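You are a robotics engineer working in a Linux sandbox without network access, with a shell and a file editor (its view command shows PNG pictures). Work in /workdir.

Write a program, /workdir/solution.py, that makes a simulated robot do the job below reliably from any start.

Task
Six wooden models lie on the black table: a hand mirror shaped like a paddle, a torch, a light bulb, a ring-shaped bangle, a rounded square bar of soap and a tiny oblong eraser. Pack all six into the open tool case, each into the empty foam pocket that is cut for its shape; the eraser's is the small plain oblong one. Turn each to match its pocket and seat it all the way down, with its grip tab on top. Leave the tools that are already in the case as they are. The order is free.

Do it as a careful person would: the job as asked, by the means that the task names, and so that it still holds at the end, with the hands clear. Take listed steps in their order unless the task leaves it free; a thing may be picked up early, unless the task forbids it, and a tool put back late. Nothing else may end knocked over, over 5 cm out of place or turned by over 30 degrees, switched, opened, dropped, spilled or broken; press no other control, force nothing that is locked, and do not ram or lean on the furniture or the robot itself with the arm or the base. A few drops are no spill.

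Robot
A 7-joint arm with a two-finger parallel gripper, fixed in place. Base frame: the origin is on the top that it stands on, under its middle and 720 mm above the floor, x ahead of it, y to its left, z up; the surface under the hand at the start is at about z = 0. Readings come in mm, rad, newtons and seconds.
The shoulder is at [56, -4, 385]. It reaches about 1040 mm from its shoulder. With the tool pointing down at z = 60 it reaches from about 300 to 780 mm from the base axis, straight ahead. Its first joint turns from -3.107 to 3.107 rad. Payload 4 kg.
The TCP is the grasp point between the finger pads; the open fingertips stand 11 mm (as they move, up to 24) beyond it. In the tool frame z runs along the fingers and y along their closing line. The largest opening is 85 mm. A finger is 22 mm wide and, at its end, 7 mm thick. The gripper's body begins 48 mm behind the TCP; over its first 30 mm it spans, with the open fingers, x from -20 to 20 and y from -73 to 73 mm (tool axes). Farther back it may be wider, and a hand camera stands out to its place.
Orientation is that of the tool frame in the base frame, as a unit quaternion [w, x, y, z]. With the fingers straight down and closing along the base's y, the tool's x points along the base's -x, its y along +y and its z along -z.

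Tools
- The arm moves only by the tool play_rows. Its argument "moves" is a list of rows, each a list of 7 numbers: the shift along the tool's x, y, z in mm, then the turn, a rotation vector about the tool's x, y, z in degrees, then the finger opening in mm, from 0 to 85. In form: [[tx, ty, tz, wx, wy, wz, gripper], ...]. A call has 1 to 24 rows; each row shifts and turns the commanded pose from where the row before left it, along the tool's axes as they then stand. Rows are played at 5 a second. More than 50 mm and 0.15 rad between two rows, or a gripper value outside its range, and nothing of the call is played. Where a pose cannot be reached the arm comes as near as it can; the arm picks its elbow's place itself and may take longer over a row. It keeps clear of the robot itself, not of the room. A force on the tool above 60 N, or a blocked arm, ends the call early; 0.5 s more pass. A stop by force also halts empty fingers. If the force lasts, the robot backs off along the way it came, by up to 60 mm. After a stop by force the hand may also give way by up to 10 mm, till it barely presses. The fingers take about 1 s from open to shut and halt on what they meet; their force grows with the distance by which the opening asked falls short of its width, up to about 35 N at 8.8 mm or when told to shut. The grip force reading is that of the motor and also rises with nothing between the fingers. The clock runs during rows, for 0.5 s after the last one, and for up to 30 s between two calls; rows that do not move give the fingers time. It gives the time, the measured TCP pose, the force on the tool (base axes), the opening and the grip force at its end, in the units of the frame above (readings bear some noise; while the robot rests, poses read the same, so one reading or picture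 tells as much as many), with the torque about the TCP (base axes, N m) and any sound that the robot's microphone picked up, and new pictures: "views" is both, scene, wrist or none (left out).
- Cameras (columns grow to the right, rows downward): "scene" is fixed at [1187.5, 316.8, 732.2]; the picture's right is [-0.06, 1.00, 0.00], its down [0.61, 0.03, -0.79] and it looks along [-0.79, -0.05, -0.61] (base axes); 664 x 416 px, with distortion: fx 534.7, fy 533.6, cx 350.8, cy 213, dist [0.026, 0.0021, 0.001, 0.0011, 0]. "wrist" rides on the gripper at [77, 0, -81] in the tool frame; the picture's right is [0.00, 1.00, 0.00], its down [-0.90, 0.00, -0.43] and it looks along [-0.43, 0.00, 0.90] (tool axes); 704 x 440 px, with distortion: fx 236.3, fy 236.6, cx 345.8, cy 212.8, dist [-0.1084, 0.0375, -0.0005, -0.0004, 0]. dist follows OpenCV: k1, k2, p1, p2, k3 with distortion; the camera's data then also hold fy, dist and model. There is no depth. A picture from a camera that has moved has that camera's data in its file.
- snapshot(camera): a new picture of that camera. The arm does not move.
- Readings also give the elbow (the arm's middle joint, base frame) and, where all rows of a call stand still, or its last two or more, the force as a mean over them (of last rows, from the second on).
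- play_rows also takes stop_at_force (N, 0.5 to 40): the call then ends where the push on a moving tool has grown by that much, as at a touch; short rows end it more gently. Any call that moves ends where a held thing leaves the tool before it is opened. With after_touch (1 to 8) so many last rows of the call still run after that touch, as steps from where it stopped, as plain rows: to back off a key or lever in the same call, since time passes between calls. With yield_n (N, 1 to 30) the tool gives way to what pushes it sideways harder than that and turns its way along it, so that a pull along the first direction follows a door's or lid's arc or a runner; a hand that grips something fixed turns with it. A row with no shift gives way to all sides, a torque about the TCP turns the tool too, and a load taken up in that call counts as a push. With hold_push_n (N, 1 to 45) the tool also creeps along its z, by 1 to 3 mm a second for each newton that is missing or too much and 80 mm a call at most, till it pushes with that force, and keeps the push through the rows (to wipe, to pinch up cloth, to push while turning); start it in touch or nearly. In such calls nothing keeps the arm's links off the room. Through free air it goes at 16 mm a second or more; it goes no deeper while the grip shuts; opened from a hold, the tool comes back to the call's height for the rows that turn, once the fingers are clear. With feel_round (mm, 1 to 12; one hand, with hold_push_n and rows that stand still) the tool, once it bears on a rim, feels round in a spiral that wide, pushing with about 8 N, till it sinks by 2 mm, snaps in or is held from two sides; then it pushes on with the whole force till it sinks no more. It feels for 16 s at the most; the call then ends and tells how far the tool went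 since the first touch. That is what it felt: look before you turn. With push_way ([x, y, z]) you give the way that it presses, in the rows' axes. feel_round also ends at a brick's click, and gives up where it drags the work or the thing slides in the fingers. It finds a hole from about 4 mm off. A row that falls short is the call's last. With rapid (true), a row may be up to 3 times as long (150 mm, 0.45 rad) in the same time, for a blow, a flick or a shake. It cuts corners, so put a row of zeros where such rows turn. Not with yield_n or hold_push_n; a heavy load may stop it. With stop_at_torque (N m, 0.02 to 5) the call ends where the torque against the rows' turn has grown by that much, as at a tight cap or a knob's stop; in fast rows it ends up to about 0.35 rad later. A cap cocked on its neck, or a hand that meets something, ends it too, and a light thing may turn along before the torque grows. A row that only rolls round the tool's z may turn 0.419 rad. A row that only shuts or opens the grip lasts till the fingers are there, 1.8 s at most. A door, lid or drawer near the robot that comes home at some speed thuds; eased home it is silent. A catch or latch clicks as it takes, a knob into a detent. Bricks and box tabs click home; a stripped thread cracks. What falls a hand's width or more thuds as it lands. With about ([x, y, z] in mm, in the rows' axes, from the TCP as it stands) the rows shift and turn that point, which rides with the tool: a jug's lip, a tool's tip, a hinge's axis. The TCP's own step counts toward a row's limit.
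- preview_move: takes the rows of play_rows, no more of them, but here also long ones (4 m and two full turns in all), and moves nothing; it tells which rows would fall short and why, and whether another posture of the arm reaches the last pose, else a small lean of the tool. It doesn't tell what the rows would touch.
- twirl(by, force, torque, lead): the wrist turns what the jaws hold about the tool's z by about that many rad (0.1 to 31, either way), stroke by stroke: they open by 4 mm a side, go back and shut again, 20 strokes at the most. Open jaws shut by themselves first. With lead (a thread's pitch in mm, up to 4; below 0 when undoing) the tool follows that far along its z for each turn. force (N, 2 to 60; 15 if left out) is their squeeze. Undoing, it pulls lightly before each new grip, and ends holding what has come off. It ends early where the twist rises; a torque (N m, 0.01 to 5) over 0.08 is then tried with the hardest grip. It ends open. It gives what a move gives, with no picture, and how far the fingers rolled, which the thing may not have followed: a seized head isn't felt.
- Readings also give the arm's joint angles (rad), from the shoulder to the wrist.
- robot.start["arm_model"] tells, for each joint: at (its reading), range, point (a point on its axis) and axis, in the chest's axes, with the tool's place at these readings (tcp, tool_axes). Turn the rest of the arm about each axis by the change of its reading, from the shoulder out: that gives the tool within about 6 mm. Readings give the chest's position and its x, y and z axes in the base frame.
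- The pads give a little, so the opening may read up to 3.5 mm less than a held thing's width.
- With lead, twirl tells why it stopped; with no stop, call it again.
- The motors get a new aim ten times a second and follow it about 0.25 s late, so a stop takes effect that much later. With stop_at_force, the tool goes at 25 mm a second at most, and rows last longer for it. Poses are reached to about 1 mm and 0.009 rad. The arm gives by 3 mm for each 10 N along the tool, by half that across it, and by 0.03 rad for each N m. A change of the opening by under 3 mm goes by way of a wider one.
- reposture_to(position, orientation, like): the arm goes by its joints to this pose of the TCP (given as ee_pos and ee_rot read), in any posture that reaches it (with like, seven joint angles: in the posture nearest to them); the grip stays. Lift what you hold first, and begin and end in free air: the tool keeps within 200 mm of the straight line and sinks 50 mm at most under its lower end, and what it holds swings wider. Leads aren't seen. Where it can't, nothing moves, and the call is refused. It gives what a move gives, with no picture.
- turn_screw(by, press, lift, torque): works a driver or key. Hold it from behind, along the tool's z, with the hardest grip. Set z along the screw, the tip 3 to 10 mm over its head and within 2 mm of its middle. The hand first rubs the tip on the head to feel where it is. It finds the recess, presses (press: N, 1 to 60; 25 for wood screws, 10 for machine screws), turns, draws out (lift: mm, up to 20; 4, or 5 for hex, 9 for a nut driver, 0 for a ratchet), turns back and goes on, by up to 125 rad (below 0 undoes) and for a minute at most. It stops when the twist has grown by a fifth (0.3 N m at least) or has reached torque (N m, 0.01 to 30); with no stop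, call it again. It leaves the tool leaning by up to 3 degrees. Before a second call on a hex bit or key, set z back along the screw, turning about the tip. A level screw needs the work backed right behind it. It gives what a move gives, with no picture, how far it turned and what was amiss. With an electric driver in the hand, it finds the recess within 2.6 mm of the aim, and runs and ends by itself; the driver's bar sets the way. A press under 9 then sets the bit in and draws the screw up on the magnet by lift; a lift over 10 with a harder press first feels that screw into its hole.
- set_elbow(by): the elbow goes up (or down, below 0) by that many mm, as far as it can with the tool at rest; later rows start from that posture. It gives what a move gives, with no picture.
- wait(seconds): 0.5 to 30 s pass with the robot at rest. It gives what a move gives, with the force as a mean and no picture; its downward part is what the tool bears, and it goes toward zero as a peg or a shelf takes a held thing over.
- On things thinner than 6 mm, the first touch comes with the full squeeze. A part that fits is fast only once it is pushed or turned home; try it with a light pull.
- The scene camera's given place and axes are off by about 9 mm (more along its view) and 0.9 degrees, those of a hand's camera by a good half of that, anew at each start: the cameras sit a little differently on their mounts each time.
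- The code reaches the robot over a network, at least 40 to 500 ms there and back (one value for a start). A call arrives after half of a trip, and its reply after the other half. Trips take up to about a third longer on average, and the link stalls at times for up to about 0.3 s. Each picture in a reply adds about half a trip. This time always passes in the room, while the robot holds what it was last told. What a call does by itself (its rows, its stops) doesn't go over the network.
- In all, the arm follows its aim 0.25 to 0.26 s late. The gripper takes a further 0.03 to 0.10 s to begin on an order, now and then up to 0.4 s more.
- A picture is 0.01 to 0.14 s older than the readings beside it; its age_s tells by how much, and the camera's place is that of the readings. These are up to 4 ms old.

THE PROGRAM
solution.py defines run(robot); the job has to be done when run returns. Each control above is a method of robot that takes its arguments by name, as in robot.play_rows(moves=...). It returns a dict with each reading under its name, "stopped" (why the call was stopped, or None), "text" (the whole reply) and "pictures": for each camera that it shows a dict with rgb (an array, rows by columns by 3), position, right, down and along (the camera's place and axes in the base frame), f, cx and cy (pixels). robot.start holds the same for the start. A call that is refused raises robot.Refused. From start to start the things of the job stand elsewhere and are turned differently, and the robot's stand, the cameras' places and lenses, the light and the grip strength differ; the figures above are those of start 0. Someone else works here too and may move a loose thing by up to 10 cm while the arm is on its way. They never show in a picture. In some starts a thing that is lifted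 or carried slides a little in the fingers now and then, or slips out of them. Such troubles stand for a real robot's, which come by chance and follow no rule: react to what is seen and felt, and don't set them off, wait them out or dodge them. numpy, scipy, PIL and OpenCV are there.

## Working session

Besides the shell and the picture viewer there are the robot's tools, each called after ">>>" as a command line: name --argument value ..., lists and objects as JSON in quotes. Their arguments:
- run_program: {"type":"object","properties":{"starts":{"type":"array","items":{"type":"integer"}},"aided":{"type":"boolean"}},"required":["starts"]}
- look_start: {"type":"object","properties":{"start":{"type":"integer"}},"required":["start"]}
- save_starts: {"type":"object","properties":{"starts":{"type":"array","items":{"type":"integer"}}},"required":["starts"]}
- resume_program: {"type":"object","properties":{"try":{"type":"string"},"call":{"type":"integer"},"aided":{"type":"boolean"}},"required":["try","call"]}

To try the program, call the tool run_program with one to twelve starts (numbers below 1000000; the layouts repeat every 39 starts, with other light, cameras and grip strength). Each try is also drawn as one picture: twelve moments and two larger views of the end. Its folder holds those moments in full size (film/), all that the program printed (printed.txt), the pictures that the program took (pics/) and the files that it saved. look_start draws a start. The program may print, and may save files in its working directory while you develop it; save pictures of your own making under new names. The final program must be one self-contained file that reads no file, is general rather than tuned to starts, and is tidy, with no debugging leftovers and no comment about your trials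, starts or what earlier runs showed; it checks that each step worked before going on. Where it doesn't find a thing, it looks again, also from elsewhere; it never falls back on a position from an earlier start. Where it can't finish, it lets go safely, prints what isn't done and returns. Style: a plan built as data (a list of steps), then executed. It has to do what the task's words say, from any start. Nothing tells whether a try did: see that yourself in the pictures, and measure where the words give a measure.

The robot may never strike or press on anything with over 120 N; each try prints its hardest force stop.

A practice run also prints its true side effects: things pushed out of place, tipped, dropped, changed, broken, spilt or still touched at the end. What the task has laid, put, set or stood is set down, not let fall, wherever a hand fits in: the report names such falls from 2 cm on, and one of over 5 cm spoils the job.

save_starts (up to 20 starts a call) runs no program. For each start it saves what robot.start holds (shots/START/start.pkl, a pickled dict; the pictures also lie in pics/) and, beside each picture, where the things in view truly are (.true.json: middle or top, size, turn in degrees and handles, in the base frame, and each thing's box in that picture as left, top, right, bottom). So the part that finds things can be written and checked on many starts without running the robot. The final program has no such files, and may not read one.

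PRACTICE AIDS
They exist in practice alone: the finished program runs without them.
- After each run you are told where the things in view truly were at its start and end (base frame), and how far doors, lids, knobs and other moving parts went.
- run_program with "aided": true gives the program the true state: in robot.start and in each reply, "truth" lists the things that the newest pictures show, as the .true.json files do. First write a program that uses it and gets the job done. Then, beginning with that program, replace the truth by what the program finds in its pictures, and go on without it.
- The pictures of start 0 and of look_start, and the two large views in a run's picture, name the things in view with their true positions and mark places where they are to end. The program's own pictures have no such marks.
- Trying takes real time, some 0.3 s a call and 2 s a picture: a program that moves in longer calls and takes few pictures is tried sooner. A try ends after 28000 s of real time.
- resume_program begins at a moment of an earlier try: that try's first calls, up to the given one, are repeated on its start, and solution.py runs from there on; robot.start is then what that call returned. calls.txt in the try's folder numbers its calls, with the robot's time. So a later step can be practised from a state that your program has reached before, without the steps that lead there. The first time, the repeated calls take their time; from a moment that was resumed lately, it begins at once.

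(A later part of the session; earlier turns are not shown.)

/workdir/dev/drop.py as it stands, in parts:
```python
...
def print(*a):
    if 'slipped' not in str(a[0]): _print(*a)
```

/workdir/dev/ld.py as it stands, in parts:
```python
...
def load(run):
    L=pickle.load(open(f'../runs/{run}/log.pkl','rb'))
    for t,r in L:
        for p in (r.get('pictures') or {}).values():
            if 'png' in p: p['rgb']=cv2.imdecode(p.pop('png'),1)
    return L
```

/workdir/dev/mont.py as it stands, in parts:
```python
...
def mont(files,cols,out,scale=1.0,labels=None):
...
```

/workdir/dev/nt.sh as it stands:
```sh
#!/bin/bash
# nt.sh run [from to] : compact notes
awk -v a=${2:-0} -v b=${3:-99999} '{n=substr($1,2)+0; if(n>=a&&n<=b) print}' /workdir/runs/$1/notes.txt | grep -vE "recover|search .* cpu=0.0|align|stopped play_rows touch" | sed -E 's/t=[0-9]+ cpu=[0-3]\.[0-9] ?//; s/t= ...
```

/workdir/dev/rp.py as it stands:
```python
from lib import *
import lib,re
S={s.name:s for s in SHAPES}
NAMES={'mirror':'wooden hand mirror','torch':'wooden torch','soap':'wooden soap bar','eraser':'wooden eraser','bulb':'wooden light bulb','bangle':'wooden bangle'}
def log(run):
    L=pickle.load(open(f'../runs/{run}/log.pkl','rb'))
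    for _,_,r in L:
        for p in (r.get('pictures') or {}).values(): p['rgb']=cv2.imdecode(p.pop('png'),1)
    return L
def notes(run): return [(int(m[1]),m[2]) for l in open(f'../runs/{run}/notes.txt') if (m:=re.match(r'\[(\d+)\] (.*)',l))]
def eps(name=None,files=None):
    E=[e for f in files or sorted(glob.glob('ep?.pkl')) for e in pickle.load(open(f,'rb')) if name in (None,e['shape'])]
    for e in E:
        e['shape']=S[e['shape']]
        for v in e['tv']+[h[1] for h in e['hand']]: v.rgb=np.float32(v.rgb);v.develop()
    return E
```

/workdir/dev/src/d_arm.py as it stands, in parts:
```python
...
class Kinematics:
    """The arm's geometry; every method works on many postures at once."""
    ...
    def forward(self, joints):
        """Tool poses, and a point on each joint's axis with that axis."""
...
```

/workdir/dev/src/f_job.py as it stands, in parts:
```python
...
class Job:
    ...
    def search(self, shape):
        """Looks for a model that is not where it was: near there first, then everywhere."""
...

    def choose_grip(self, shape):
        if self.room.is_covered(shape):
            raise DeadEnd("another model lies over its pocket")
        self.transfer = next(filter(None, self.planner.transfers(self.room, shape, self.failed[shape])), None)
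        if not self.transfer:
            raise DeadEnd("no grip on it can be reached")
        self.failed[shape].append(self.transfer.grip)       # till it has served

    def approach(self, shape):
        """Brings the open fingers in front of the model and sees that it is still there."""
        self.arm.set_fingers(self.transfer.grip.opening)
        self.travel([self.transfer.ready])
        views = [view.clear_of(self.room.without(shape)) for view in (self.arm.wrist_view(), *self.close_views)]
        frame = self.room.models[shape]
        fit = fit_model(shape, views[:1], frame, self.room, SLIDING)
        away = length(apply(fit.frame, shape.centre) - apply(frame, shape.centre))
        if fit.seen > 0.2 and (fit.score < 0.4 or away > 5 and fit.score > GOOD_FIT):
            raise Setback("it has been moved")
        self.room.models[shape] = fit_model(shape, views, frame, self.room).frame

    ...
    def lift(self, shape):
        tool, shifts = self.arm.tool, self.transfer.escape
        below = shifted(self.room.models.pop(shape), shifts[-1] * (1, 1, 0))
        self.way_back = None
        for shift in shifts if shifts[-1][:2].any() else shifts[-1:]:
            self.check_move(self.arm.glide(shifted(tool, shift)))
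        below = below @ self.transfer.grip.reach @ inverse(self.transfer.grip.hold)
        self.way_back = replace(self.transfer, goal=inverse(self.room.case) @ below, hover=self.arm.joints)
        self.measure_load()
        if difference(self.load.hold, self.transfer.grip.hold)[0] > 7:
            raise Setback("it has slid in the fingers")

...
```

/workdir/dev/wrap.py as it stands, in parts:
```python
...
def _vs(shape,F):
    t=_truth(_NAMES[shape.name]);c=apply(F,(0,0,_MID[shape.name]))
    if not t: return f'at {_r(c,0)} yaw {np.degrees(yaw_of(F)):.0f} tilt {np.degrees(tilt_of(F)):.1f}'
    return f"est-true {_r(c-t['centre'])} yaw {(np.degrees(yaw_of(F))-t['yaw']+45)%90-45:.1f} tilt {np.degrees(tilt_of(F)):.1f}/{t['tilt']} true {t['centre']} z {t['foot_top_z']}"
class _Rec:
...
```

>>> run_program --starts '[8,10,11,13,15,16,17,18]' --aided true

```text
start 8: the program ran to its end; ended at 741 s after 325 calls; force stops 0; side effects: none; picture: runs/010_start8/film.png
truly, at the start (base frame, mm): wooden hand mirror middle [659.0, 367.0, 18.0], turned -67.0 degrees; mirror pocket top [877.0, -178.0, 189.0], turned 45.0 degrees; wooden bangle middle [138.0, -268.0, 16.0], turned 46.0 degrees; bangle pocket top [805.0, -117.0, 191.0], turned 105.0 degrees; wooden eraser middle [235.0, 248.0, 16.0], turned -145.0 degrees; eraser pocket top [778.0, -206.0, 193.0], turned -45.0 degrees; wooden soap bar middle [346.0, -54.0, 20.0], turned -165.0 degrees; soap pocket top [870.0, -49.0, 185.0], turned -45.0 degrees; wooden light bulb middle [429.0, 2.0, 38.0], turned -44.0 degrees; bulb pocket top [807.0, 1.0, 165.0], turned -83.0 degrees; wooden torch middle [298.0, 477.0, 29.0], turned -92.0 degrees; torch pocket top [803.0, 105.0, 173.0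], turned -135.0 degrees; near case latch middle [500.0, -29.0, 168.0], turned to 176.0 degrees (shut 0.0, open 176.0); wooden screwdriver middle [616.0, -84.0, 205.0], turned -135.0 degrees; far case latch middle [755.0, 226.0, 168.0], turned to 176.0 degrees (shut 0.0, open 176.0); large wooden spanner middle [676.0, -127.0, 211.0], turned 46.0 degrees
truly, at the end (base frame, mm): wooden hand mirror middle [878.0, -178.0, 207.0], turned 45.0 degrees; mirror pocket top [877.0, -178.0, 189.0], turned 45.0 degrees; wooden bangle middle [804.0, -118.0, 207.0], turned 105.0 degrees; bangle pocket top [805.0, -117.0, 191.0], turned 105.0 degrees; wooden eraser middle [778.0, -207.0, 208.0], turned -45.0 degrees; eraser pocket top [778.0, -206.0, 193.0], turned -45.0 degrees; wooden soap bar middle [870.0, -50.0, 204.0], turned -45.0 degrees; soap pocket top [870.0, -49.0, 185.0], turned -45.0 degrees; wooden light bulb middle [810.0, 0.0, 203.0], turned -83.0 degrees; bulb pocket top [807.0, 1.0, 165.0], turned -83.0 degrees; wooden torch middle [803.0, 106.0, 201.0], turned -135.0 degrees; torch pocket top [803.0, 105.0, 173.0], turned -135.0 degrees; wooden screwdriver middle [616.0, -84.0, 205.0], turned -135.0 degrees; large wooden spanner middle [676.0, -127.0, 211.0], turned 46.0 degrees; near case latch middle [500.0, -29.0, 168.0], turned to 176.0 degrees (shut 0.0, open 176.0); far case latch middle [755.0, 226.0, 168.0], turned to 176.0 degrees (shut 0.0, open 176.0)
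truly, parts that move: near case latch turns from 0 (shut) to 176 (open) degrees: 176 at the start, 176 to 176 on the way, 176 at the end; far case latch turns from 0 (shut) to 176 (open) degrees: 176 at the start, 176 to 176 on the way, 176 at the end; red sunglasses left temple turns from 88 (shut) to 0 (open) degrees: -0 at the start, -0 to -0 on the way, -0 at the end; near stay arm turns from -4 (shut) to 175 (open) degrees: -0 at the start, -0 to -0 on the way, -0 at the end; red sunglasses right temple turns from 88 (shut) to 0 (open) degrees: 0 at the start, 0 to 0 on the way, 0 at the end; near stay link turns from 0 (shut) to 178 (open) degrees: -0 at the start, -0 to -0 on the way, -0 at the end; tool case lid turns from 0 (shut) to 94 (open) degrees: 93.9 at the start, 93.9 to 93.9 on the way, 93.9 at the end
All six models are in their pockets.

start 10: the program ran to its end; ended at 878 s after 372 calls; force stops 0; side effects: none; picture: runs/010_start10/film.png
truly, at the start (base frame, mm): wooden hand mirror middle [603.0, -687.0, 18.0], turned 9.0 degrees; mirror pocket top [53.0, -494.0, 189.0], turned -90.0 degrees; wooden bangle middle [502.0, 80.0, 16.0], turned 159.0 degrees; bangle pocket top [148.0, -486.0, 191.0], turned -30.0 degrees; wooden eraser middle [791.0, -351.0, 16.0], turned -80.0 degrees; eraser pocket top [103.0, -404.0, 193.0], turned 180.0 degrees; wooden soap bar middle [884.0, -303.0, 20.0], turned 30.0 degrees; soap pocket top [149.0, -580.0, 185.0], turned 180.0 degrees; wooden light bulb middle [542.0, -288.0, 38.0], turned -68.0 degrees; bulb pocket top [229.0, -571.0, 165.0], turned 142.0 degrees; wooden torch middle [825.0, -530.0, 29.0], turned 165.0 degrees; torch pocket top [305.0, -642.0, 173.0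], turned 90.0 degrees; near case latch middle [426.0, -333.0, 168.0], turned to 176.0 degrees (shut 0.0, open 176.0); wooden screwdriver middle [305.0, -376.0, 205.0], turned 90.0 degrees; large wooden spanner middle [232.0, -388.0, 211.0], turned -89.0 degrees; wooden perfume bottle middle [96.0, -307.0, 209.0], turned 2.0 degrees
truly, at the end (base frame, mm): wooden hand mirror middle [54.0, -494.0, 207.0], turned -90.0 degrees; mirror pocket top [53.0, -494.0, 189.0], turned -90.0 degrees; wooden bangle middle [148.0, -486.0, 207.0], turned -30.0 degrees; bangle pocket top [148.0, -486.0, 191.0], turned -30.0 degrees; wooden eraser middle [103.0, -403.0, 208.0], turned 0.0 degrees; eraser pocket top [103.0, -404.0, 193.0], turned 180.0 degrees; wooden soap bar middle [149.0, -581.0, 204.0], turned 0.0 degrees; soap pocket top [149.0, -580.0, 185.0], turned 180.0 degrees; wooden light bulb middle [229.0, -573.0, 203.0], turned 142.0 degrees; bulb pocket top [229.0, -571.0, 165.0], turned 142.0 degrees; wooden torch middle [305.0, -642.0, 201.0], turned 90.0 degrees; torch pocket top [305.0, -642.0, 173.0], turned 90.0 degrees; wooden screwdriver middle [305.0, -376.0, 205.0], turned 90.0 degrees; large wooden spanner middle [232.0, -388.0, 211.0], turned -89.0 degrees; near case latch middle [426.0, -333.0, 168.0], turned to 176.0 degrees (shut 0.0, open 176.0); wooden perfume bottle middle [96.0, -307.0, 209.0], turned 2.0 degrees
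truly, parts that move: near case latch turns from 0 (shut) to 176 (open) degrees: 176 at the start, 176 to 176 on the way, 176 at the end; far case latch turns from 0 (shut) to 176 (open) degrees: 176 at the start, 176 to 176 on the way, 176 at the end; far stay arm turns from -4 (shut) to 175 (open) degrees: -0 at the start, -0 to -0 on the way, -0 at the end; tool case lid turns from 0 (shut) to 94 (open) degrees: 93.9 at the start, 93.9 to 93.9 on the way, 93.9 at the end; near stay arm turns from -4 (shut) to 175 (open) degrees: -0 at the start, -0 to -0 on the way, -0 at the end
pack the torch: it slipped out of the fingers
pack the soap: it has been moved
pack the soap: it slipped out of the fingers
pack the soap: it is not all the way down in its pocket
All six models are in their pockets.

start 11: the program ran to its end; ended at 758 s after 345 calls; force stops 0; side effects: none; picture: runs/010_start11/film.png
truly, at the start (base frame, mm): wooden hand mirror middle [221.0, 315.0, 18.0], turned -43.0 degrees; mirror pocket top [306.0, 747.0, 189.0], turned -180.0 degrees; wooden bangle middle [798.0, 309.0, 16.0], turned -20.0 degrees; bangle pocket top [314.0, 652.0, 191.0], turned -120.0 degrees; wooden eraser middle [500.0, 338.0, 16.0], turned -91.0 degrees; eraser pocket top [396.0, 697.0, 193.0], turned 90.0 degrees; wooden soap bar middle [521.0, 134.0, 20.0], turned -87.0 degrees; soap pocket top [220.0, 651.0, 185.0], turned 90.0 degrees; wooden light bulb middle [564.0, 26.0, 38.0], turned -21.0 degrees; bulb pocket top [229.0, 571.0, 165.0], turned 52.0 degrees; wooden torch middle [384.0, -99.0, 29.0], turned -74.0 degrees; torch pocket top [158.0, 494.0, 173.0], turned 0.0 degrees; wooden screwdriver middle [424.0, 495.0, 205.0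], turned 0.0 degrees; near case latch middle [467.0, 374.0, 168.0], turned to 176.0 degrees (shut 0.0, open 176.0); far case latch middle [107.0, 374.0, 168.0], turned to 176.0 degrees (shut 0.0, open 176.0); large wooden spanner middle [412.0, 568.0, 211.0], turned -179.0 degrees
truly, at the end (base frame, mm): wooden hand mirror middle [308.0, 748.0, 207.0], turned -180.0 degrees; mirror pocket top [306.0, 747.0, 189.0], turned -180.0 degrees; wooden bangle middle [315.0, 652.0, 207.0], turned -120.0 degrees; bangle pocket top [314.0, 652.0, 191.0], turned -120.0 degrees; wooden eraser middle [396.0, 697.0, 208.0], turned -90.0 degrees; eraser pocket top [396.0, 697.0, 193.0], turned 90.0 degrees; wooden soap bar middle [220.0, 650.0, 204.0], turned -90.0 degrees; soap pocket top [220.0, 651.0, 185.0], turned 90.0 degrees; wooden light bulb middle [228.0, 573.0, 203.0], turned 52.0 degrees; wooden torch middle [157.0, 495.0, 201.0], turned 0.0 degrees; torch pocket top [158.0, 494.0, 173.0], turned 0.0 degrees; wooden screwdriver middle [424.0, 495.0, 205.0], turned 0.0 degrees; large wooden spanner middle [412.0, 568.0, 211.0], turned -179.0 degrees; near case latch middle [467.0, 374.0, 168.0], turned to 176.0 degrees (shut 0.0, open 176.0); far case latch middle [107.0, 374.0, 168.0], turned to 176.0 degrees (shut 0.0, open 176.0); tool case middle [287.0, 627.0, 135.0], turned 90.0 degrees
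truly, parts that move: near case latch turns from 0 (shut) to 176 (open) degrees: 176 at the start, 176 to 176 on the way, 176 at the end; far case latch turns from 0 (shut) to 176 (open) degrees: 176 at the start, 176 to 176 on the way, 176 at the end; far stay arm turns from -4 (shut) to 175 (open) degrees: -0 at the start, -0 to -0 on the way, -0 at the end; near stay arm turns from -4 (shut) to 175 (open) degrees: -0 at the start, -0 to -0 on the way, -0 at the end; near stay link turns from 0 (shut) to 178 (open) degrees: -0 at the start, -0 to -0 on the way, -0 at the end; far stay link turns from 0 (shut) to 178 (open) degrees: -0 at the start, -0 to -0 on the way, -0 at the end; tool case lid turns from 0 (shut) to 94 (open) degrees: 93.9 at the start, 93.9 to 93.9 on the way, 93.9 at the end
pack the mirror: it slipped out of the fingers
pack the mirror: it slipped out of the fingers
pack the eraser: it slipped out of the fingers
All six models are in their pockets.

start 13: the program ran to its end; ended at 755 s after 295 calls; force stops 0; side effects: none; picture: runs/010_start13/film.png
truly, at the start (base frame, mm): wooden hand mirror middle [668.0, 347.0, 18.0], turned -45.0 degrees; mirror pocket top [494.0, -97.0, 189.0], turned 0.0 degrees; wooden bangle middle [18.0, 467.0, 16.0], turned 146.0 degrees; bangle pocket top [486.0, -2.0, 191.0], turned 60.0 degrees; wooden eraser middle [273.0, 470.0, 16.0], turned 164.0 degrees; eraser pocket top [404.0, -47.0, 193.0], turned -90.0 degrees; wooden soap bar middle [334.0, 609.0, 20.0], turned -89.0 degrees; soap pocket top [580.0, -1.0, 185.0], turned -90.0 degrees; wooden light bulb middle [292.0, 396.0, 38.0], turned 9.0 degrees; wooden torch middle [677.0, 662.0, 29.0], turned -118.0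 degrees; torch pocket top [642.0, 156.0, 173.0], turned 180.0 degrees; near case latch middle [333.0, 276.0, 168.0], turned to 176.0 degrees (shut 0.0, open 176.0); wooden screwdriver middle [376.0, 155.0, 205.0], turned 180.0 degrees
truly, at the end (base frame, mm): wooden hand mirror middle [494.0, -97.0, 207.0], turned 0.0 degrees; mirror pocket top [494.0, -97.0, 189.0], turned 0.0 degrees; wooden bangle middle [486.0, -2.0, 207.0], turned 60.0 degrees; bangle pocket top [486.0, -2.0, 191.0], turned 60.0 degrees; wooden eraser middle [404.0, -47.0, 208.0], turned 90.0 degrees; eraser pocket top [404.0, -47.0, 193.0], turned -90.0 degrees; wooden soap bar middle [581.0, -1.0, 204.0], turned -90.0 degrees; soap pocket top [580.0, -1.0, 185.0], turned -90.0 degrees; wooden light bulb middle [572.0, 78.0, 203.0], turned -128.0 degrees; bulb pocket top [571.0, 79.0, 165.0], turned -128.0 degrees; wooden torch middle [642.0, 156.0, 201.0], turned 180.0 degrees; torch pocket top [642.0, 156.0, 173.0], turned 180.0 degrees; wooden screwdriver middle [376.0, 155.0, 205.0], turned 180.0 degrees; large wooden spanner middle [388.0, 82.0, 211.0], turned 1.0 degrees; near case latch middle [333.0, 276.0, 168.0], turned to 176.0 degrees (shut 0.0, open 176.0); far case latch middle [693.0, 276.0, 168.0], turned to 176.0 degrees (shut 0.0, open 176.0)
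truly, parts that move: near case latch turns from 0 (shut) to 176 (open) degrees: 176 at the start, 176 to 176 on the way, 176 at the end; far case latch turns from 0 (shut) to 176 (open) degrees: 176 at the start, 176 to 176 on the way, 176 at the end; tool case lid turns from 0 (shut) to 94 (open) degrees: 93.9 at the start, 93.9 to 93.9 on the way, 93.9 at the end; near stay arm turns from -4 (shut) to 175 (open) degrees: -0 at the start, -0 to -0 on the way, -0 at the end; red sunglasses left temple turns from 88 (shut) to 0 (open) degrees: -0 at the start, -0 to -0 on the way, -0 at the end; far stay arm turns from -4 (shut) to 175 (open) degrees: -0 at the start, -0 to -0 on the way, -0 at the end; far stay link turns from 0 (shut) to 178 (open) degrees: -0 at the start, -0 to -0 on the way, -0 at the end
All six models are in their pockets.

start 15: the program ran to its end; ended at 639 s after 246 calls; force stops 0; side effects: none; picture: runs/010_start15/film.png
truly, at the start (base frame, mm): wooden hand mirror middle [429.0, 458.0, 18.0], turned 51.0 degrees; mirror pocket top [807.0, -107.0, 189.0], turned 45.0 degrees; wooden bangle middle [278.0, -228.0, 16.0], turned -40.0 degrees; bangle pocket top [734.0, -46.0, 191.0], turned 105.0 degrees; wooden eraser middle [27.0, 242.0, 16.0], turned -99.0 degrees; eraser pocket top [708.0, -136.0, 193.0], turned -45.0 degrees; wooden soap bar middle [126.0, 315.0, 20.0], turned 82.0 degrees; soap pocket top [800.0, 21.0, 185.0], turned -45.0 degrees; wooden light bulb middle [280.0, 127.0, 38.0], turned -139.0 degrees; bulb pocket top [737.0, 71.0, 165.0], turned -83.0 degrees; wooden torch middle [212.0, 520.0, 29.0], turned 127.0 degrees; torch pocket top [733.0, 175.0, 173.0], turned -135.0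 degrees; large wooden spanner middle [605.0, -57.0, 211.0], turned 46.0 degrees; near stay arm middle [588.0, -322.0, 262.0], turned to -0.0 degrees (shut -4.0, open 175.0); wooden screwdriver middle [545.0, -13.0, 205.0], turned -135.0 degrees; near case latch middle [429.0, 42.0, 168.0], turned to 176.0 degrees (shut 0.0, open 176.0)
truly, at the end (base frame, mm): wooden hand mirror middle [806.0, -108.0, 207.0], turned 45.0 degrees; mirror pocket top [807.0, -107.0, 189.0], turned 45.0 degrees; wooden bangle middle [734.0, -47.0, 207.0], turned 105.0 degrees; bangle pocket top [734.0, -46.0, 191.0], turned 105.0 degrees; wooden eraser middle [708.0, -137.0, 208.0], turned -45.0 degrees; eraser pocket top [708.0, -136.0, 193.0], turned -45.0 degrees; wooden soap bar middle [801.0, 20.0, 204.0], turned 135.0 degrees; soap pocket top [800.0, 21.0, 185.0], turned -45.0 degrees; wooden light bulb middle [739.0, 71.0, 203.0], turned -83.0 degrees; bulb pocket top [737.0, 71.0, 165.0], turned -83.0 degrees; wooden torch middle [735.0, 176.0, 201.0], turned -135.0 degrees; torch pocket top [733.0, 175.0, 173.0], turned -135.0 degrees; wooden screwdriver middle [545.0, -13.0, 205.0], turned -135.0 degrees; near case latch middle [429.0, 42.0, 168.0], turned to 176.0 degrees (shut 0.0, open 176.0); far case latch middle [684.0, 297.0, 168.0], turned to 176.0 degrees (shut 0.0, open 176.0); large wooden spanner middle [605.0, -57.0, 211.0], turned 46.0 degrees
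truly, parts that move: near stay arm turns from -4 (shut) to 175 (open) degrees: -0 at the start, -0 to -0 on the way, -0 at the end; near case latch turns from 0 (shut) to 176 (open) degrees: 176 at the start, 176 to 176 on the way, 176 at the end; far case latch turns from 0 (shut) to 176 (open) degrees: 176 at the start, 176 to 176 on the way, 176 at the end; red sunglasses left temple turns from 88 (shut) to 0 (open) degrees: -0 at the start, -0 to -0 on the way, -0 at the end; red sunglasses right temple turns from 88 (shut) to 0 (open) degrees: 0 at the start, 0 to 0 on the way, 0 at the end; near stay link turns from 0 (shut) to 178 (open) degrees: -0 at the start, -0 to -0 on the way, -0 at the end
All six models are in their pockets.

start 16: the program ran to its end; ended at 608 s after 318 calls; force stops 0; side effects: none; picture: runs/010_start16/film.png
truly, at the start (base frame, mm): wooden hand mirror middle [708.0, 502.0, 18.0], turned 15.0 degrees; mirror pocket top [494.0, 4.0, 189.0], turned 0.0 degrees; wooden bangle middle [98.0, 375.0, 16.0], turned 66.0 degrees; bangle pocket top [486.0, 98.0, 191.0], turned 60.0 degrees; wooden eraser middle [189.0, 662.0, 16.0], turned -22.0 degrees; eraser pocket top [404.0, 53.0, 193.0], turned -90.0 degrees; wooden soap bar middle [246.0, 851.0, 20.0], turned 159.0 degrees; soap pocket top [580.0, 99.0, 185.0], turned -90.0 degrees; wooden light bulb middle [390.0, 523.0, 38.0], turned -32.0 degrees; bulb pocket top [571.0, 179.0, 165.0], turned -128.0 degrees; wooden torch middle [623.0, 743.0, 29.0], turned -50.0 degrees; torch pocket top [642.0, 256.0, 173.0], turned 180.0 degrees; near case latch middle [333.0, 376.0, 168.0], turned to 176.0 degrees (shut 0.0, open 176.0); wooden screwdriver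 middle [376.0, 255.0, 205.0], turned 180.0 degrees; large wooden spanner middle [388.0, 182.0, 211.0], turned 1.0 degrees; wooden perfume bottle middle [307.0, 46.0, 209.0], turned 92.0 degrees
truly, at the end (base frame, mm): wooden hand mirror middle [493.0, 3.0, 207.0], turned 0.0 degrees; mirror pocket top [494.0, 4.0, 189.0], turned 0.0 degrees; wooden bangle middle [486.0, 98.0, 207.0], turned 60.0 degrees; bangle pocket top [486.0, 98.0, 191.0], turned 60.0 degrees; wooden eraser middle [405.0, 53.0, 208.0], turned -90.0 degrees; eraser pocket top [404.0, 53.0, 193.0], turned -90.0 degrees; wooden soap bar middle [580.0, 99.0, 204.0], turned 0.0 degrees; soap pocket top [580.0, 99.0, 185.0], turned -90.0 degrees; wooden light bulb middle [572.0, 178.0, 203.0], turned -128.0 degrees; bulb pocket top [571.0, 179.0, 165.0], turned -128.0 degrees; wooden torch middle [643.0, 257.0, 201.0], turned -180.0 degrees; torch pocket top [642.0, 256.0, 173.0], turned 180.0 degrees; large wooden spanner middle [388.0, 182.0, 211.0], turned 1.0 degrees; wooden screwdriver middle [376.0, 255.0, 205.0], turned 180.0 degrees; wooden perfume bottle middle [307.0, 46.0, 209.0], turned 92.0 degrees; perfume bottle cap middle [307.0, 9.0, 197.0], turned 90.0 degrees
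truly, parts that move: near case latch turns from 0 (shut) to 176 (open) degrees: 176 at the start, 176 to 176 on the way, 176 at the end; far case latch turns from 0 (shut) to 176 (open) degrees: 176 at the start, 176 to 176 on the way, 176 at the end; red sunglasses right temple turns from 88 (shut) to 0 (open) degrees: 0 at the start, 0 to 0 on the way, 0 at the end; far stay arm turns from -4 (shut) to 175 (open) degrees: -0 at the start, -0 to -0 on the way, -0 at the end; far stay link turns from 0 (shut) to 178 (open) degrees: -0 at the start, -0 to -0 on the way, -0 at the end; near stay arm turns from -4 (shut) to 175 (open) degrees: -0 at the start, -0 to -0 on the way, -0 at the end
All six models are in their pockets.

start 17: the program ran to its end; ended at 511 s after 240 calls; force stops 0; side effects: none; picture: runs/010_start17/film.png
truly, at the start (base frame, mm): wooden hand mirror middle [468.0, 336.0, 18.0], turned 44.0 degrees; mirror pocket top [494.0, -97.0, 189.0], turned 0.0 degrees; wooden bangle middle [90.0, 441.0, 16.0], turned -122.0 degrees; bangle pocket top [486.0, -2.0, 191.0], turned 60.0 degrees; wooden eraser middle [178.0, 326.0, 16.0], turned -113.0 degrees; eraser pocket top [404.0, -47.0, 193.0], turned -90.0 degrees; wooden soap bar middle [265.0, 657.0, 20.0], turned -111.0 degrees; soap pocket top [580.0, -1.0, 185.0], turned -90.0 degrees; wooden light bulb middle [224.0, 442.0, 38.0], turned 103.0 degrees; bulb pocket top [571.0, 79.0, 165.0], turned -128.0 degrees; wooden torch middle [599.0, 703.0, 29.0], turned 178.0 degrees; torch pocket top [642.0, 156.0, 173.0], turned 180.0 degrees; large wooden spanner middle [388.0, 82.0, 211.0], turned 1.0 degrees; wooden screwdriver middle [376.0, 155.0, 205.0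], turned 180.0 degrees; wooden perfume bottle middle [307.0, -54.0, 209.0], turned 92.0 degrees; near case latch middle [333.0, 276.0, 168.0], turned to 176.0 degrees (shut 0.0, open 176.0)
truly, at the end (base frame, mm): wooden hand mirror middle [493.0, -98.0, 207.0], turned 0.0 degrees; mirror pocket top [494.0, -97.0, 189.0], turned 0.0 degrees; wooden bangle middle [486.0, -3.0, 207.0], turned 60.0 degrees; bangle pocket top [486.0, -2.0, 191.0], turned 60.0 degrees; wooden eraser middle [405.0, -47.0, 208.0], turned 90.0 degrees; eraser pocket top [404.0, -47.0, 193.0], turned -90.0 degrees; wooden soap bar middle [581.0, 0.0, 204.0], turned 90.0 degrees; soap pocket top [580.0, -1.0, 185.0], turned -90.0 degrees; wooden light bulb middle [573.0, 78.0, 203.0], turned -128.0 degrees; bulb pocket top [571.0, 79.0, 165.0], turned -128.0 degrees; wooden torch middle [641.0, 157.0, 201.0], turned 179.0 degrees; torch pocket top [642.0, 156.0, 173.0], turned 180.0 degrees; wooden screwdriver middle [376.0, 155.0, 205.0], turned 180.0 degrees; large wooden spanner middle [388.0, 82.0, 211.0], turned 1.0 degrees; near case latch middle [333.0, 276.0, 168.0], turned to 176.0 degrees (shut 0.0, open 176.0); far case latch middle [693.0, 276.0, 168.0], turned to 176.0 degrees (shut 0.0, open 176.0)
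truly, parts that move: near case latch turns from 0 (shut) to 176 (open) degrees: 176 at the start, 176 to 176 on the way, 176 at the end; far case latch turns from 0 (shut) to 176 (open) degrees: 176 at the start, 176 to 176 on the way, 176 at the end
All six models are in their pockets.

start 18: the program ran to its end; ended at 540 s after 237 calls; force stops 0; side effects: none; picture: runs/010_start18/film.png
truly, at the start (base frame, mm): wooden hand mirror middle [534.0, 231.0, 18.0], turned 63.0 degrees; mirror pocket top [494.0, -147.0, 189.0], turned 0.0 degrees; wooden bangle middle [111.0, 409.0, 16.0], turned -95.0 degrees; bangle pocket top [486.0, -52.0, 191.0], turned 60.0 degrees; wooden eraser middle [277.0, 476.0, 16.0], turned -40.0 degrees; eraser pocket top [404.0, -97.0, 193.0], turned -90.0 degrees; wooden soap bar middle [279.0, 590.0, 20.0], turned -30.0 degrees; soap pocket top [580.0, -51.0, 185.0], turned -90.0 degrees; wooden light bulb middle [258.0, 302.0, 38.0], turned -8.0 degrees; bulb pocket top [571.0, 29.0, 165.0], turned -128.0 degrees; wooden torch middle [573.0, 541.0, 29.0], turned 128.0 degrees; torch pocket top [642.0, 106.0, 173.0], turned 180.0 degrees; near case latch middle [333.0, 226.0, 168.0], turned to 176.0 degrees (shut 0.0, open 176.0); wooden screwdriver middle [376.0, 105.0, 205.0], turned 180.0 degrees
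truly, at the end (base frame, mm): wooden hand mirror middle [494.0, -147.0, 207.0], turned 0.0 degrees; mirror pocket top [494.0, -147.0, 189.0], turned 0.0 degrees; wooden bangle middle [486.0, -52.0, 207.0], turned 60.0 degrees; bangle pocket top [486.0, -52.0, 191.0], turned 60.0 degrees; wooden eraser middle [403.0, -96.0, 208.0], turned -90.0 degrees; eraser pocket top [404.0, -97.0, 193.0], turned -90.0 degrees; wooden soap bar middle [580.0, -50.0, 204.0], turned -90.0 degrees; soap pocket top [580.0, -51.0, 185.0], turned -90.0 degrees; wooden light bulb middle [574.0, 29.0, 203.0], turned -128.0 degrees; bulb pocket top [571.0, 29.0, 165.0], turned -128.0 degrees; wooden torch middle [643.0, 106.0, 201.0], turned -180.0 degrees; torch pocket top [642.0, 106.0, 173.0], turned 180.0 degrees; wooden screwdriver middle [376.0, 105.0, 205.0], turned 180.0 degrees; large wooden spanner middle [388.0, 32.0, 211.0], turned 1.0 degrees; near case latch middle [333.0, 226.0, 168.0], turned to 176.0 degrees (shut 0.0, open 176.0); far case latch middle [693.0, 226.0, 168.0], turned to 176.0 degrees (shut 0.0, open 176.0)
truly, parts that move: near case latch turns from 0 (shut) to 176 (open) degrees: 176 at the start, 176 to 176 on the way, 176 at the end; far case latch turns from 0 (shut) to 176 (open) degrees: 176 at the start, 176 to 176 on the way, 176 at the end; near stay arm turns from -4 (shut) to 175 (open) degrees: -0 at the start, -0 to -0 on the way, -0 at the end; red sunglasses left temple turns from 88 (shut) to 0 (open) degrees: -0 at the start, -0 to -0 on the way, -0 at the end
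All six models are in their pockets.
```

```bash
cd /workdir/dev; cat > an.py <<'EOF'
"""an.py prefix : anomalies in the notes"""
import sys,glob,re,ast,numpy as np
for d in sorted(x for a in sys.argv[1:] for x in glob.glob(f'../runs/{a}*')):
    out=[];sh=''
    for l in open(d+'/notes.txt'):
        m=re.match(r'\[(\d+)\] (\S+) (.*)',l)
        if not m: continue
        i,k,t=m.groups();V=[np.array(ast.literal_eval(x)) for x in re.findall(r'\[[-\d., e]+\]',t)]
        if k=='choose_grip':
            sh=t.split()[0];g=re.search(r'w=(\S+) lean=(\S+) twist=(\S+).*tilt=(\d+)',t)
            if V[1][2]<100: out.append(f'{i}:stage {sh} w{g[1]} l{g[2]} >{g[4]}')
        if k in('SETBACK','BUG','QERR','REFUSED') or k=='stopped' and 'touch' not in t: out.append(f"{i}:{k[:4]} {t.replace(' it slipped out of the fingers',' slip').replace('reposture_to','')[:34]}")
        if k=='DROP': out.append(f'{i}:DROP {t.split()[0]}')
        if k=='stopped' and np.linalg.norm(V[0])>15: out.append(f'{i}:F{np.linalg.norm(V[0]):.0f}')
        if k in('inspect','approach','confirm','measure_load') and 'est-true' in t:
            e=V[1] if k=='measure_load' else V[0];a,b=map(float,re.search(r'tilt ([\d.]+)/(\d+)',t).groups())
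            if np.linalg.norm(e)>3 or abs(a-b)>5: out.append(f'{i}:{k[:4]} {sh if k[0]=="m" else t.split()[0]} err {e.tolist()} {a:.0f}/{b:.0f}')
            elif k=='inspect' and b>8: out.append(f'{i}:lies {b:.0f}{"F" if V[1][2]>100 else ""}')
            elif k=='confirm' and b>3.5 and V[1][2]>100: out.append(f'{i}:seated {sh} tilt {b:.0f}')
        if k=='lower' and V[0][2]>5.5: out.append(f'{i}:short {sh} {V[0][2]}')
    print(d[8:],' | '.join(out))
EOF
python an.py 010
```

```text
010_start10 67:stage torch w7 l50 >0 | 76:stop  the held thing left the tool; the | 89:stage torch w7 l50 >0 | 108:conf torch err [-0.2, 0.1, -7.8] 0/0 | 190:SETB approach it has been moved | 212:stop  the held thing left the tool; the | 237:meas soap err [0.4, 10.8, -5.2] 26/1 | 239:meas soap err [-0.4, 7.6, -9.0] 0/25 | 242:short soap 8.5 | 244:meas soap err [-0.3, 7.3, -9.4] 0/26 | 246:meas soap err [-0.1, 7.1, -8.6] 1/25 | 249:short soap 8.1 | 257:SETB confirm it is not all the way down | 273:lies 36F | 365:QERR [0.18, -0.01, 0.18, 0.01, -0.02, -
010_start11 102:stage mirror w7 l5 >0 | 118:REFU  it found no way there; nothing mo | 123:meas mirror err [-0.6, 0.3, -3.2] 0/2 | 125:meas mirror err [-1.1, -0.5, -3.4] 0/1 | 130:conf mirror err [-1.3, -1.9, -14.0] 1/1 | 148:stop  the held thing left the tool; the | 148:QERR [-0.17, 0.06, 0.0, 0.15, 0.11, -0. | 173:stop play_rows stopped in row 1: the he | 173:SETB measure_load slip | 173:SETB align slip | 218:stage bangle w7 l20 >0 | 237:conf bangle err [-0.5, 1.1, -7.3] 0/0 | 294:stop  the held thing left the tool; the | 294:QERR [0.09, 0.25, -0.05, 0.02, -0.22, 0
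010_start13 31:REFU  it found no way there; nothing mo | 33:REFU  it found no way there; nothing mo | 35:REFU  it found no way there; nothing mo | 92:stage torch w7 l45 >0 | 112:conf torch err [-0.7, 0.1, -9.0] 0/0 | 255:conf bangle err [-0.5, 0.1, 3.0] 0/0
010_start15 23:QERR [-0.14, 0.0, -0.15, -0.0, 0.01, 0. | 217:meas eraser err [-0.3, 0.3, -3.9] 0/0 | 223:meas eraser err [-0.6, 0.7, -2.9] 0/0
010_start16 27:REFU  it found no way there; nothing mo | 29:REFU  it found no way there; nothing mo | 31:REFU  it found no way there; nothing mo | 33:REFU  it found no way there; nothing mo | 34:REFU  it found no way there; nothing mo | 35:REFU  it found no way there; nothing mo | 37:REFU  it found no way there; nothing mo | 39:REFU  it found no way there; nothing mo | 40:REFU  it found no way there; nothing mo | 42:REFU  it found no way there; nothing mo | 44:REFU  it found no way there; nothing mo | 45:REFU  it found no way there; nothing mo | 47:REFU  it found no way there; nothing mo | 49:REFU  it found no way there; nothing mo | 50:REFU  it found no way there; nothing mo | 52:REFU  it found no way there; nothing mo | 54:REFU  it found no way there; nothing mo | 55:REFU  it found no way there; nothing mo | 57:REFU  it found no way there; nothing mo | 59:REFU  it found no way there; nothing mo | 60:REFU  it found no way there; nothing mo | 62:REFU  it found no way there; nothing mo | 64:REFU  it found no way there; nothing mo | 65:REFU  it found no way there; nothing mo | 66:REFU  it found no way there; nothing mo | 68:REFU  it found no way there; nothing mo | 70:REFU  it found no way there; nothing mo | 71:REFU  it found no way there; nothing mo | 73:REFU  it found no way there; nothing mo | 113:stage torch w50 l50 >0 | 117:QERR [0.01, -0.0, 0.03, 0.0, 0.12, 0.02 | 134:conf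 torch err [-0.5, 0.7, -8.4] 0/0 | 192:REFU  it found no way there; nothing mo | 195:REFU  it found no way there; nothing mo
010_start17 99:conf torch err [-1.6, -1.0, 2.9] 2/0 | 201:conf bangle err [0.0, 0.9, 4.0] 1/0
010_start18 51:meas bulb err [0.1, 0.2, 5.2] 0/0 | 53:meas bulb err [-0.7, 0.7, 4.6] 0/0 | 73:insp torch err [1.4, -1.7, 2.2] 0/0 | 76:appr torch err [1.2, -1.5, 2.4] 0/0 | 198:conf bangle err [0.1, 0.1, 3.4] 1/0 | 217:meas eraser err [0.7, 0.0, 4.6] 0/0 | 219:meas eraser err [0.2, 0.1, 4.2] 0/0 | 229:conf eraser err [0.5, 0.1, 3.1] 1/0
010_start8 108:stage mirror w7 l-0 >0 | 131:conf mirror err [-0.7, 0.6, -8.7] 0/0 | 193:REFU  it found no way there; nothing mo | 216:stage bangle w7 l20 >0 | 237:conf bangle err [0.4, 0.6, -5.3] 0/0 | 261:meas bangle err [0.0, 1.2, -7.5] 0/0 | 263:meas bangle err [1.0, 1.2, -7.4] 0/0 | 298:REFU  it found no way there; nothing mo
```

```bash
cd /workdir/dev; export OMP_NUM_THREADS=1 OPENBLAS_NUM_THREADS=1; sed -i "s/if np.linalg.norm(e)>3 or abs(a-b)>5:/if k=='confirm' and V[1][2]<150: pass\n            elif np.linalg.norm(e)>4 or abs(a-b)>5:/; s/if k in('SETBACK','BUG','QERR','REFUSED') or k=='stopped' and 'touch' not in t:/if k=='REFUSED': out.append('R'+i)\n        if 'held thing left' in t: out.append(i+':SLIP')\n        elif k in('SETBACK','BUG') and 'slipped' not in t or k=='stopped' and 'touch' not in t:/" an.py; cat > e2.py <<'EOF'
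from rp import *
for run,a,b in (('010_start16',25,46),('010_start16',70,77),('010_start13',30,38)):
    L=pickle.load(open(f'../runs/{run}/log.pkl','rb'))
    for i in range(a,b):
        n,k,r=L[i];print(i,n[:4],np.array(k.get('like',[])),'REF' if 'refused' in r else (np.array(r['joint angles']) if n!='reposture_to' else '',np.round(r['ee_pos'])))
EOF
python e2.py | sed 's/array//g; s/  */ /g'; ./nt.sh 010_start10 228 242
cat > t18.py <<'EOF'
"""t18 run:call ... : show in-hand pictures"""
from rp import *
import sys
ims=[];labs=[];C={}
for a in sys.argv[1:]:
    run,*ii=a.split(':');L=log(run)
    for i in ii: ims.append(L[int(i)][2]['pictures']['wrist']['rgb'][90:440,150:550,::-1]);labs.append(f'{run[9:]}:{i}')
mont(ims,4,'m1.png',.9,labs)
EOF
python t18.py 010_start10:234:237 010_start8:258:261 || ./nt.sh 010_start8 250 263
```

```text
25 repo [ 1.68 0.64 -0.08 1.34 0.46 1.12 -0.78] ('', ([ 77., 576., 309.]))
26 repo [ 1.64 0.54 -0.17 1.46 0.39 1.12 -0. ] ('', ([ 46., 525., 318.]))
27 repo [ 1.59 0.44 -0.26 1.59 0.31 1.12 0.77] REF
28 repo [ 1.6 0.49 -0.24 1.53 0.36 1.12 0.37] ('', ([ 32., 498., 324.]))
29 repo [ 1.59 0.44 -0.26 1.59 0.31 1.12 0.77] REF
30 repo [ 1.59 0.46 -0.25 1.56 0.34 1.12 0.57] ('', ([ 24., 484., 327.]))
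31 repo [ 1.59 0.44 -0.26 1.59 0.31 1.12 0.77] REF
32 play [] (([ 1.53, 0.45, -0.35, 1.58, 0.35, 1.13, 0.74]), ([ 17., 469., 329.]))
33 repo [ 1.55 0.34 -0.35 1.71 0.24 1.11 1.55] REF
34 repo [ 1.54 0.39 -0.35 1.65 0.3 1.12 1.14] REF
35 repo [ 1.54 0.42 -0.35 1.61 0.32 1.13 0.94] REF
36 play [] (([ 1.46, 0.44, -0.47, 1.61, 0.39, 1.15, 0.89]), ([ 10., 456., 332.]))
37 repo [ 1.54 0.39 -0.35 1.65 0.3 1.12 1.14] REF
38 play [] (([ 1.41, 0.42, -0.54, 1.64, 0.38, 1.15, 1.06]), ([ 3., 441., 334.]))
39 repo [ 1.55 0.34 -0.35 1.71 0.24 1.11 1.55] REF
40 repo [ 1.48 0.38 -0.44 1.68 0.31 1.13 1.31] REF
41 play [] (([ 1.38, 0.41, -0.6 , 1.67, 0.38, 1.15, 1.24]), ([ -3., 426., 335.]))
42 repo [ 1.55 0.34 -0.35 1.71 0.24 1.11 1.55] REF
43 play [] (([ 1.33, 0.4 , -0.66, 1.7 , 0.37, 1.16, 1.42]), ([-10., 412., 337.]))
44 repo [ 1.55 0.34 -0.35 1.71 0.24 1.11 1.55] REF
45 repo [ 1.44 0.37 -0.51 1.7 0.31 1.13 1.49] REF
70 repo [ 1.55 0.34 -0.35 1.71 0.24 1.11 1.55] REF
71 repo [ 1.46 0.36 -0.48 1.71 0.29 1.13 1.5 ] REF
72 play [] (([ 1.37, 0.38, -0.61, 1.71, 0.35, 1.14, 1.44]), ([-10., 410., 335.]))
73 repo [ 1.55 0.34 -0.35 1.71 0.24 1.11 1.55] REF
74 play [] (([ 1.37, 0.38, -0.61, 1.7 , 0.35, 1.15, 1.45]), ([ -9., 411., 337.]))
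75 play [] (([ 1.37, 0.38, -0.61, 1.7 , 0.35, 1.15, 1.45]), ([ -9., 411., 337.]))
76 repo [ 1.38 0.56 -0.41 1.67 0.51 1.01 0.65] ('', ([ 91., 472., 264.]))
30 repo [ 1.42 0.39 -0.52 1.71 0.34 1.16 0.28] ('', ([ 6., 404., 326.]))
31 repo [ 1.31 0.26 -0.69 1.89 0.29 1.1 1.01] REF
32 repo [ 1.36 0.32 -0.61 1.8 0.32 1.13 0.64] ('', ([ -6., 369., 330.]))
33 repo [ 1.31 0.26 -0.69 1.89 0.29 1.1 1.01] REF
34 repo [ 1.32 0.3 -0.67 1.85 0.31 1.12 0.82] ('', ([-11., 352., 330.]))
35 repo [ 1.31 0.26 -0.69 1.89 0.29 1.1 1.01] REF
36 play [] (([ 1.25, 0.27, -0.77, 1.9 , 0.32, 1.11, 0.98]), ([-15., 334., 330.]))
37 play [] (([ 1.25, 0.27, -0.77, 1.9 , 0.32, 1.11, 0.98]), ([-15., 334., 330.]))
[229] grasp soap (35.8 22.3 [-0.3 -0.3 -0.4])
[231] ml  ([-0.2 0.1 0.6 0 0.1 -0] '[0 0.1 -0.9] yaw 0.3 tilt 0.2/0 true [710 -618 65] z [45 84]' 35.8 '0.99/0.5')
[235] ml  ([-0.2 0.1 0.2 -0.1 0.1 0] '[-0.5 1 -0.1] yaw 0 tilt 0.2/1 true [150 -581 273] z [253 293]' 35.8 '0.83/0.5')
[237] ml  ([-5 0.1 2.2 0.1 -25.6 -0.1] '[0.4 10.8 -5.2] yaw 0.2 tilt 25.6/1 true [148 -582 236] z [216 256]' 35.8 '0.96/0.2 SLID')
[239] ml  ([-4.9 0.1 2.3 0.1 -25.6 -0.1] '[-0.4 7.6 -9] yaw 0.3 tilt 0.3/25 true [149 -587 245] z [214 276]' 35.8 '0.70/0.2')
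[242] lower  ([0.4 0.2 8.5 -0.5 0 0.3] [1.4 0.5 0.4])
[252] approach bangle [-0.5 0.3 1.4] yaw 0.2 tilt 0/0 true [559 203 16] z [0 32]
[254] grasp bangle (12 35.8 [0.1 -0.5 -0.4])
[256] ml  ([0.3 0.1 -0.5 0 -0 -0] '[-0.3 -0.2 1.9] yaw 0.2 tilt 0.2/0 true [558 203 60] z [44 76]' 12 '0.54/0.1')
[261] ml  ([-4.1 -0.3 7.1 -0.1 0.1 0.2] '[0 1.2 -7.5] yaw -0.1 tilt 0.1/0 true [805 -118 269] z [253 285]' 12 '0.58/0.1 SLID')
[263] ml  ([-3.9 -0.4 7.2 -0.1 0.1 0.3] '[1 1.2 -7.4] yaw -0.1 tilt 0.1/0 true [804 -118 240] z [224 256]' 12 '0.59/0.1')Traceback (most recent call last):
  File "/workdir/dev/t18.py", line 7, in <module>
    for i in ii: ims.append(L[int(i)][2]['pictures']['wrist']['rgb'][90:440,150:550,::-1]);labs.append(f'{run[9:]}:{i}')
                            ~~~~~~~~~~~~~~~~~~~~~~~~^^^^^^^^^
KeyError: 'wrist'
```

```bash
cd /workdir/dev; export OMP_NUM_THREADS=1 OPENBLAS_NUM_THREADS=1; python t18.py 010_start10:235:237 010_start8:256:261; cat > e2.py <<'EOF'
from rp import *
A=[]
for f in sorted(glob.glob('../runs/0*/log.pkl')):
    L=pickle.load(open(f,'rb'))
    if 'arm_model' not in L[0][2]: continue
    K=Kinematics(L[0][2])
    for i,(n,k,r) in enumerate(L):
        if n=='reposture_to':
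            q=np.array(k['like']) if 'refused' in r else np.array(r['joint angles']);p=K.forward(q[None])[1][0];A.append(('refused' in r,*p[3],*p[5],*q))
A=np.array(A);near=(A[:,1]<130)&(A[:,2]>40)
im=np.full((500,1000,3),255,np.uint8)
for a in A[near][np.argsort(A[near][:,0])]:
    c=(0,0,255) if a[0] else (0,150,0);cv2.circle(im,(int(250+a[1]*1.3),int(480-a[2]*1.1)),3,c,-1);cv2.circle(im,(int(750+a[4]*.7),int(480-a[5]*.6)),3,c,-1)
cv2.circle(im,(int(250-80*1.3),int(480-155*1.1)),40,(0,0,0),1);cv2.circle(im,(int(750-80*.7),int(480-155*.6)),24,(0,0,0),1)
print(len(A),A[:,0].sum());print(A[(A[:,0]>0)&~near][:,7:]);print(np.unique((A[(A[:,0]>0)&near][:,1:4]/10).round(),axis=0).astype(int).tolist())
f=sorted(glob.glob('../runs/010_start16/film/*'));print(f[:3])
mont([cv2.imread('m1.png'),np.hstack([im,cv2.resize(cv2.imread(f[1]),(440,500))])],1,'m2.png')
EOF
python e2.py
```

```text
Traceback (most recent call last):
  File "/workdir/dev/e2.py", line 5, in <module>
    if 'arm_model' not in L[0][2]: continue
                          ~~~~^^^
IndexError: tuple index out of range
```

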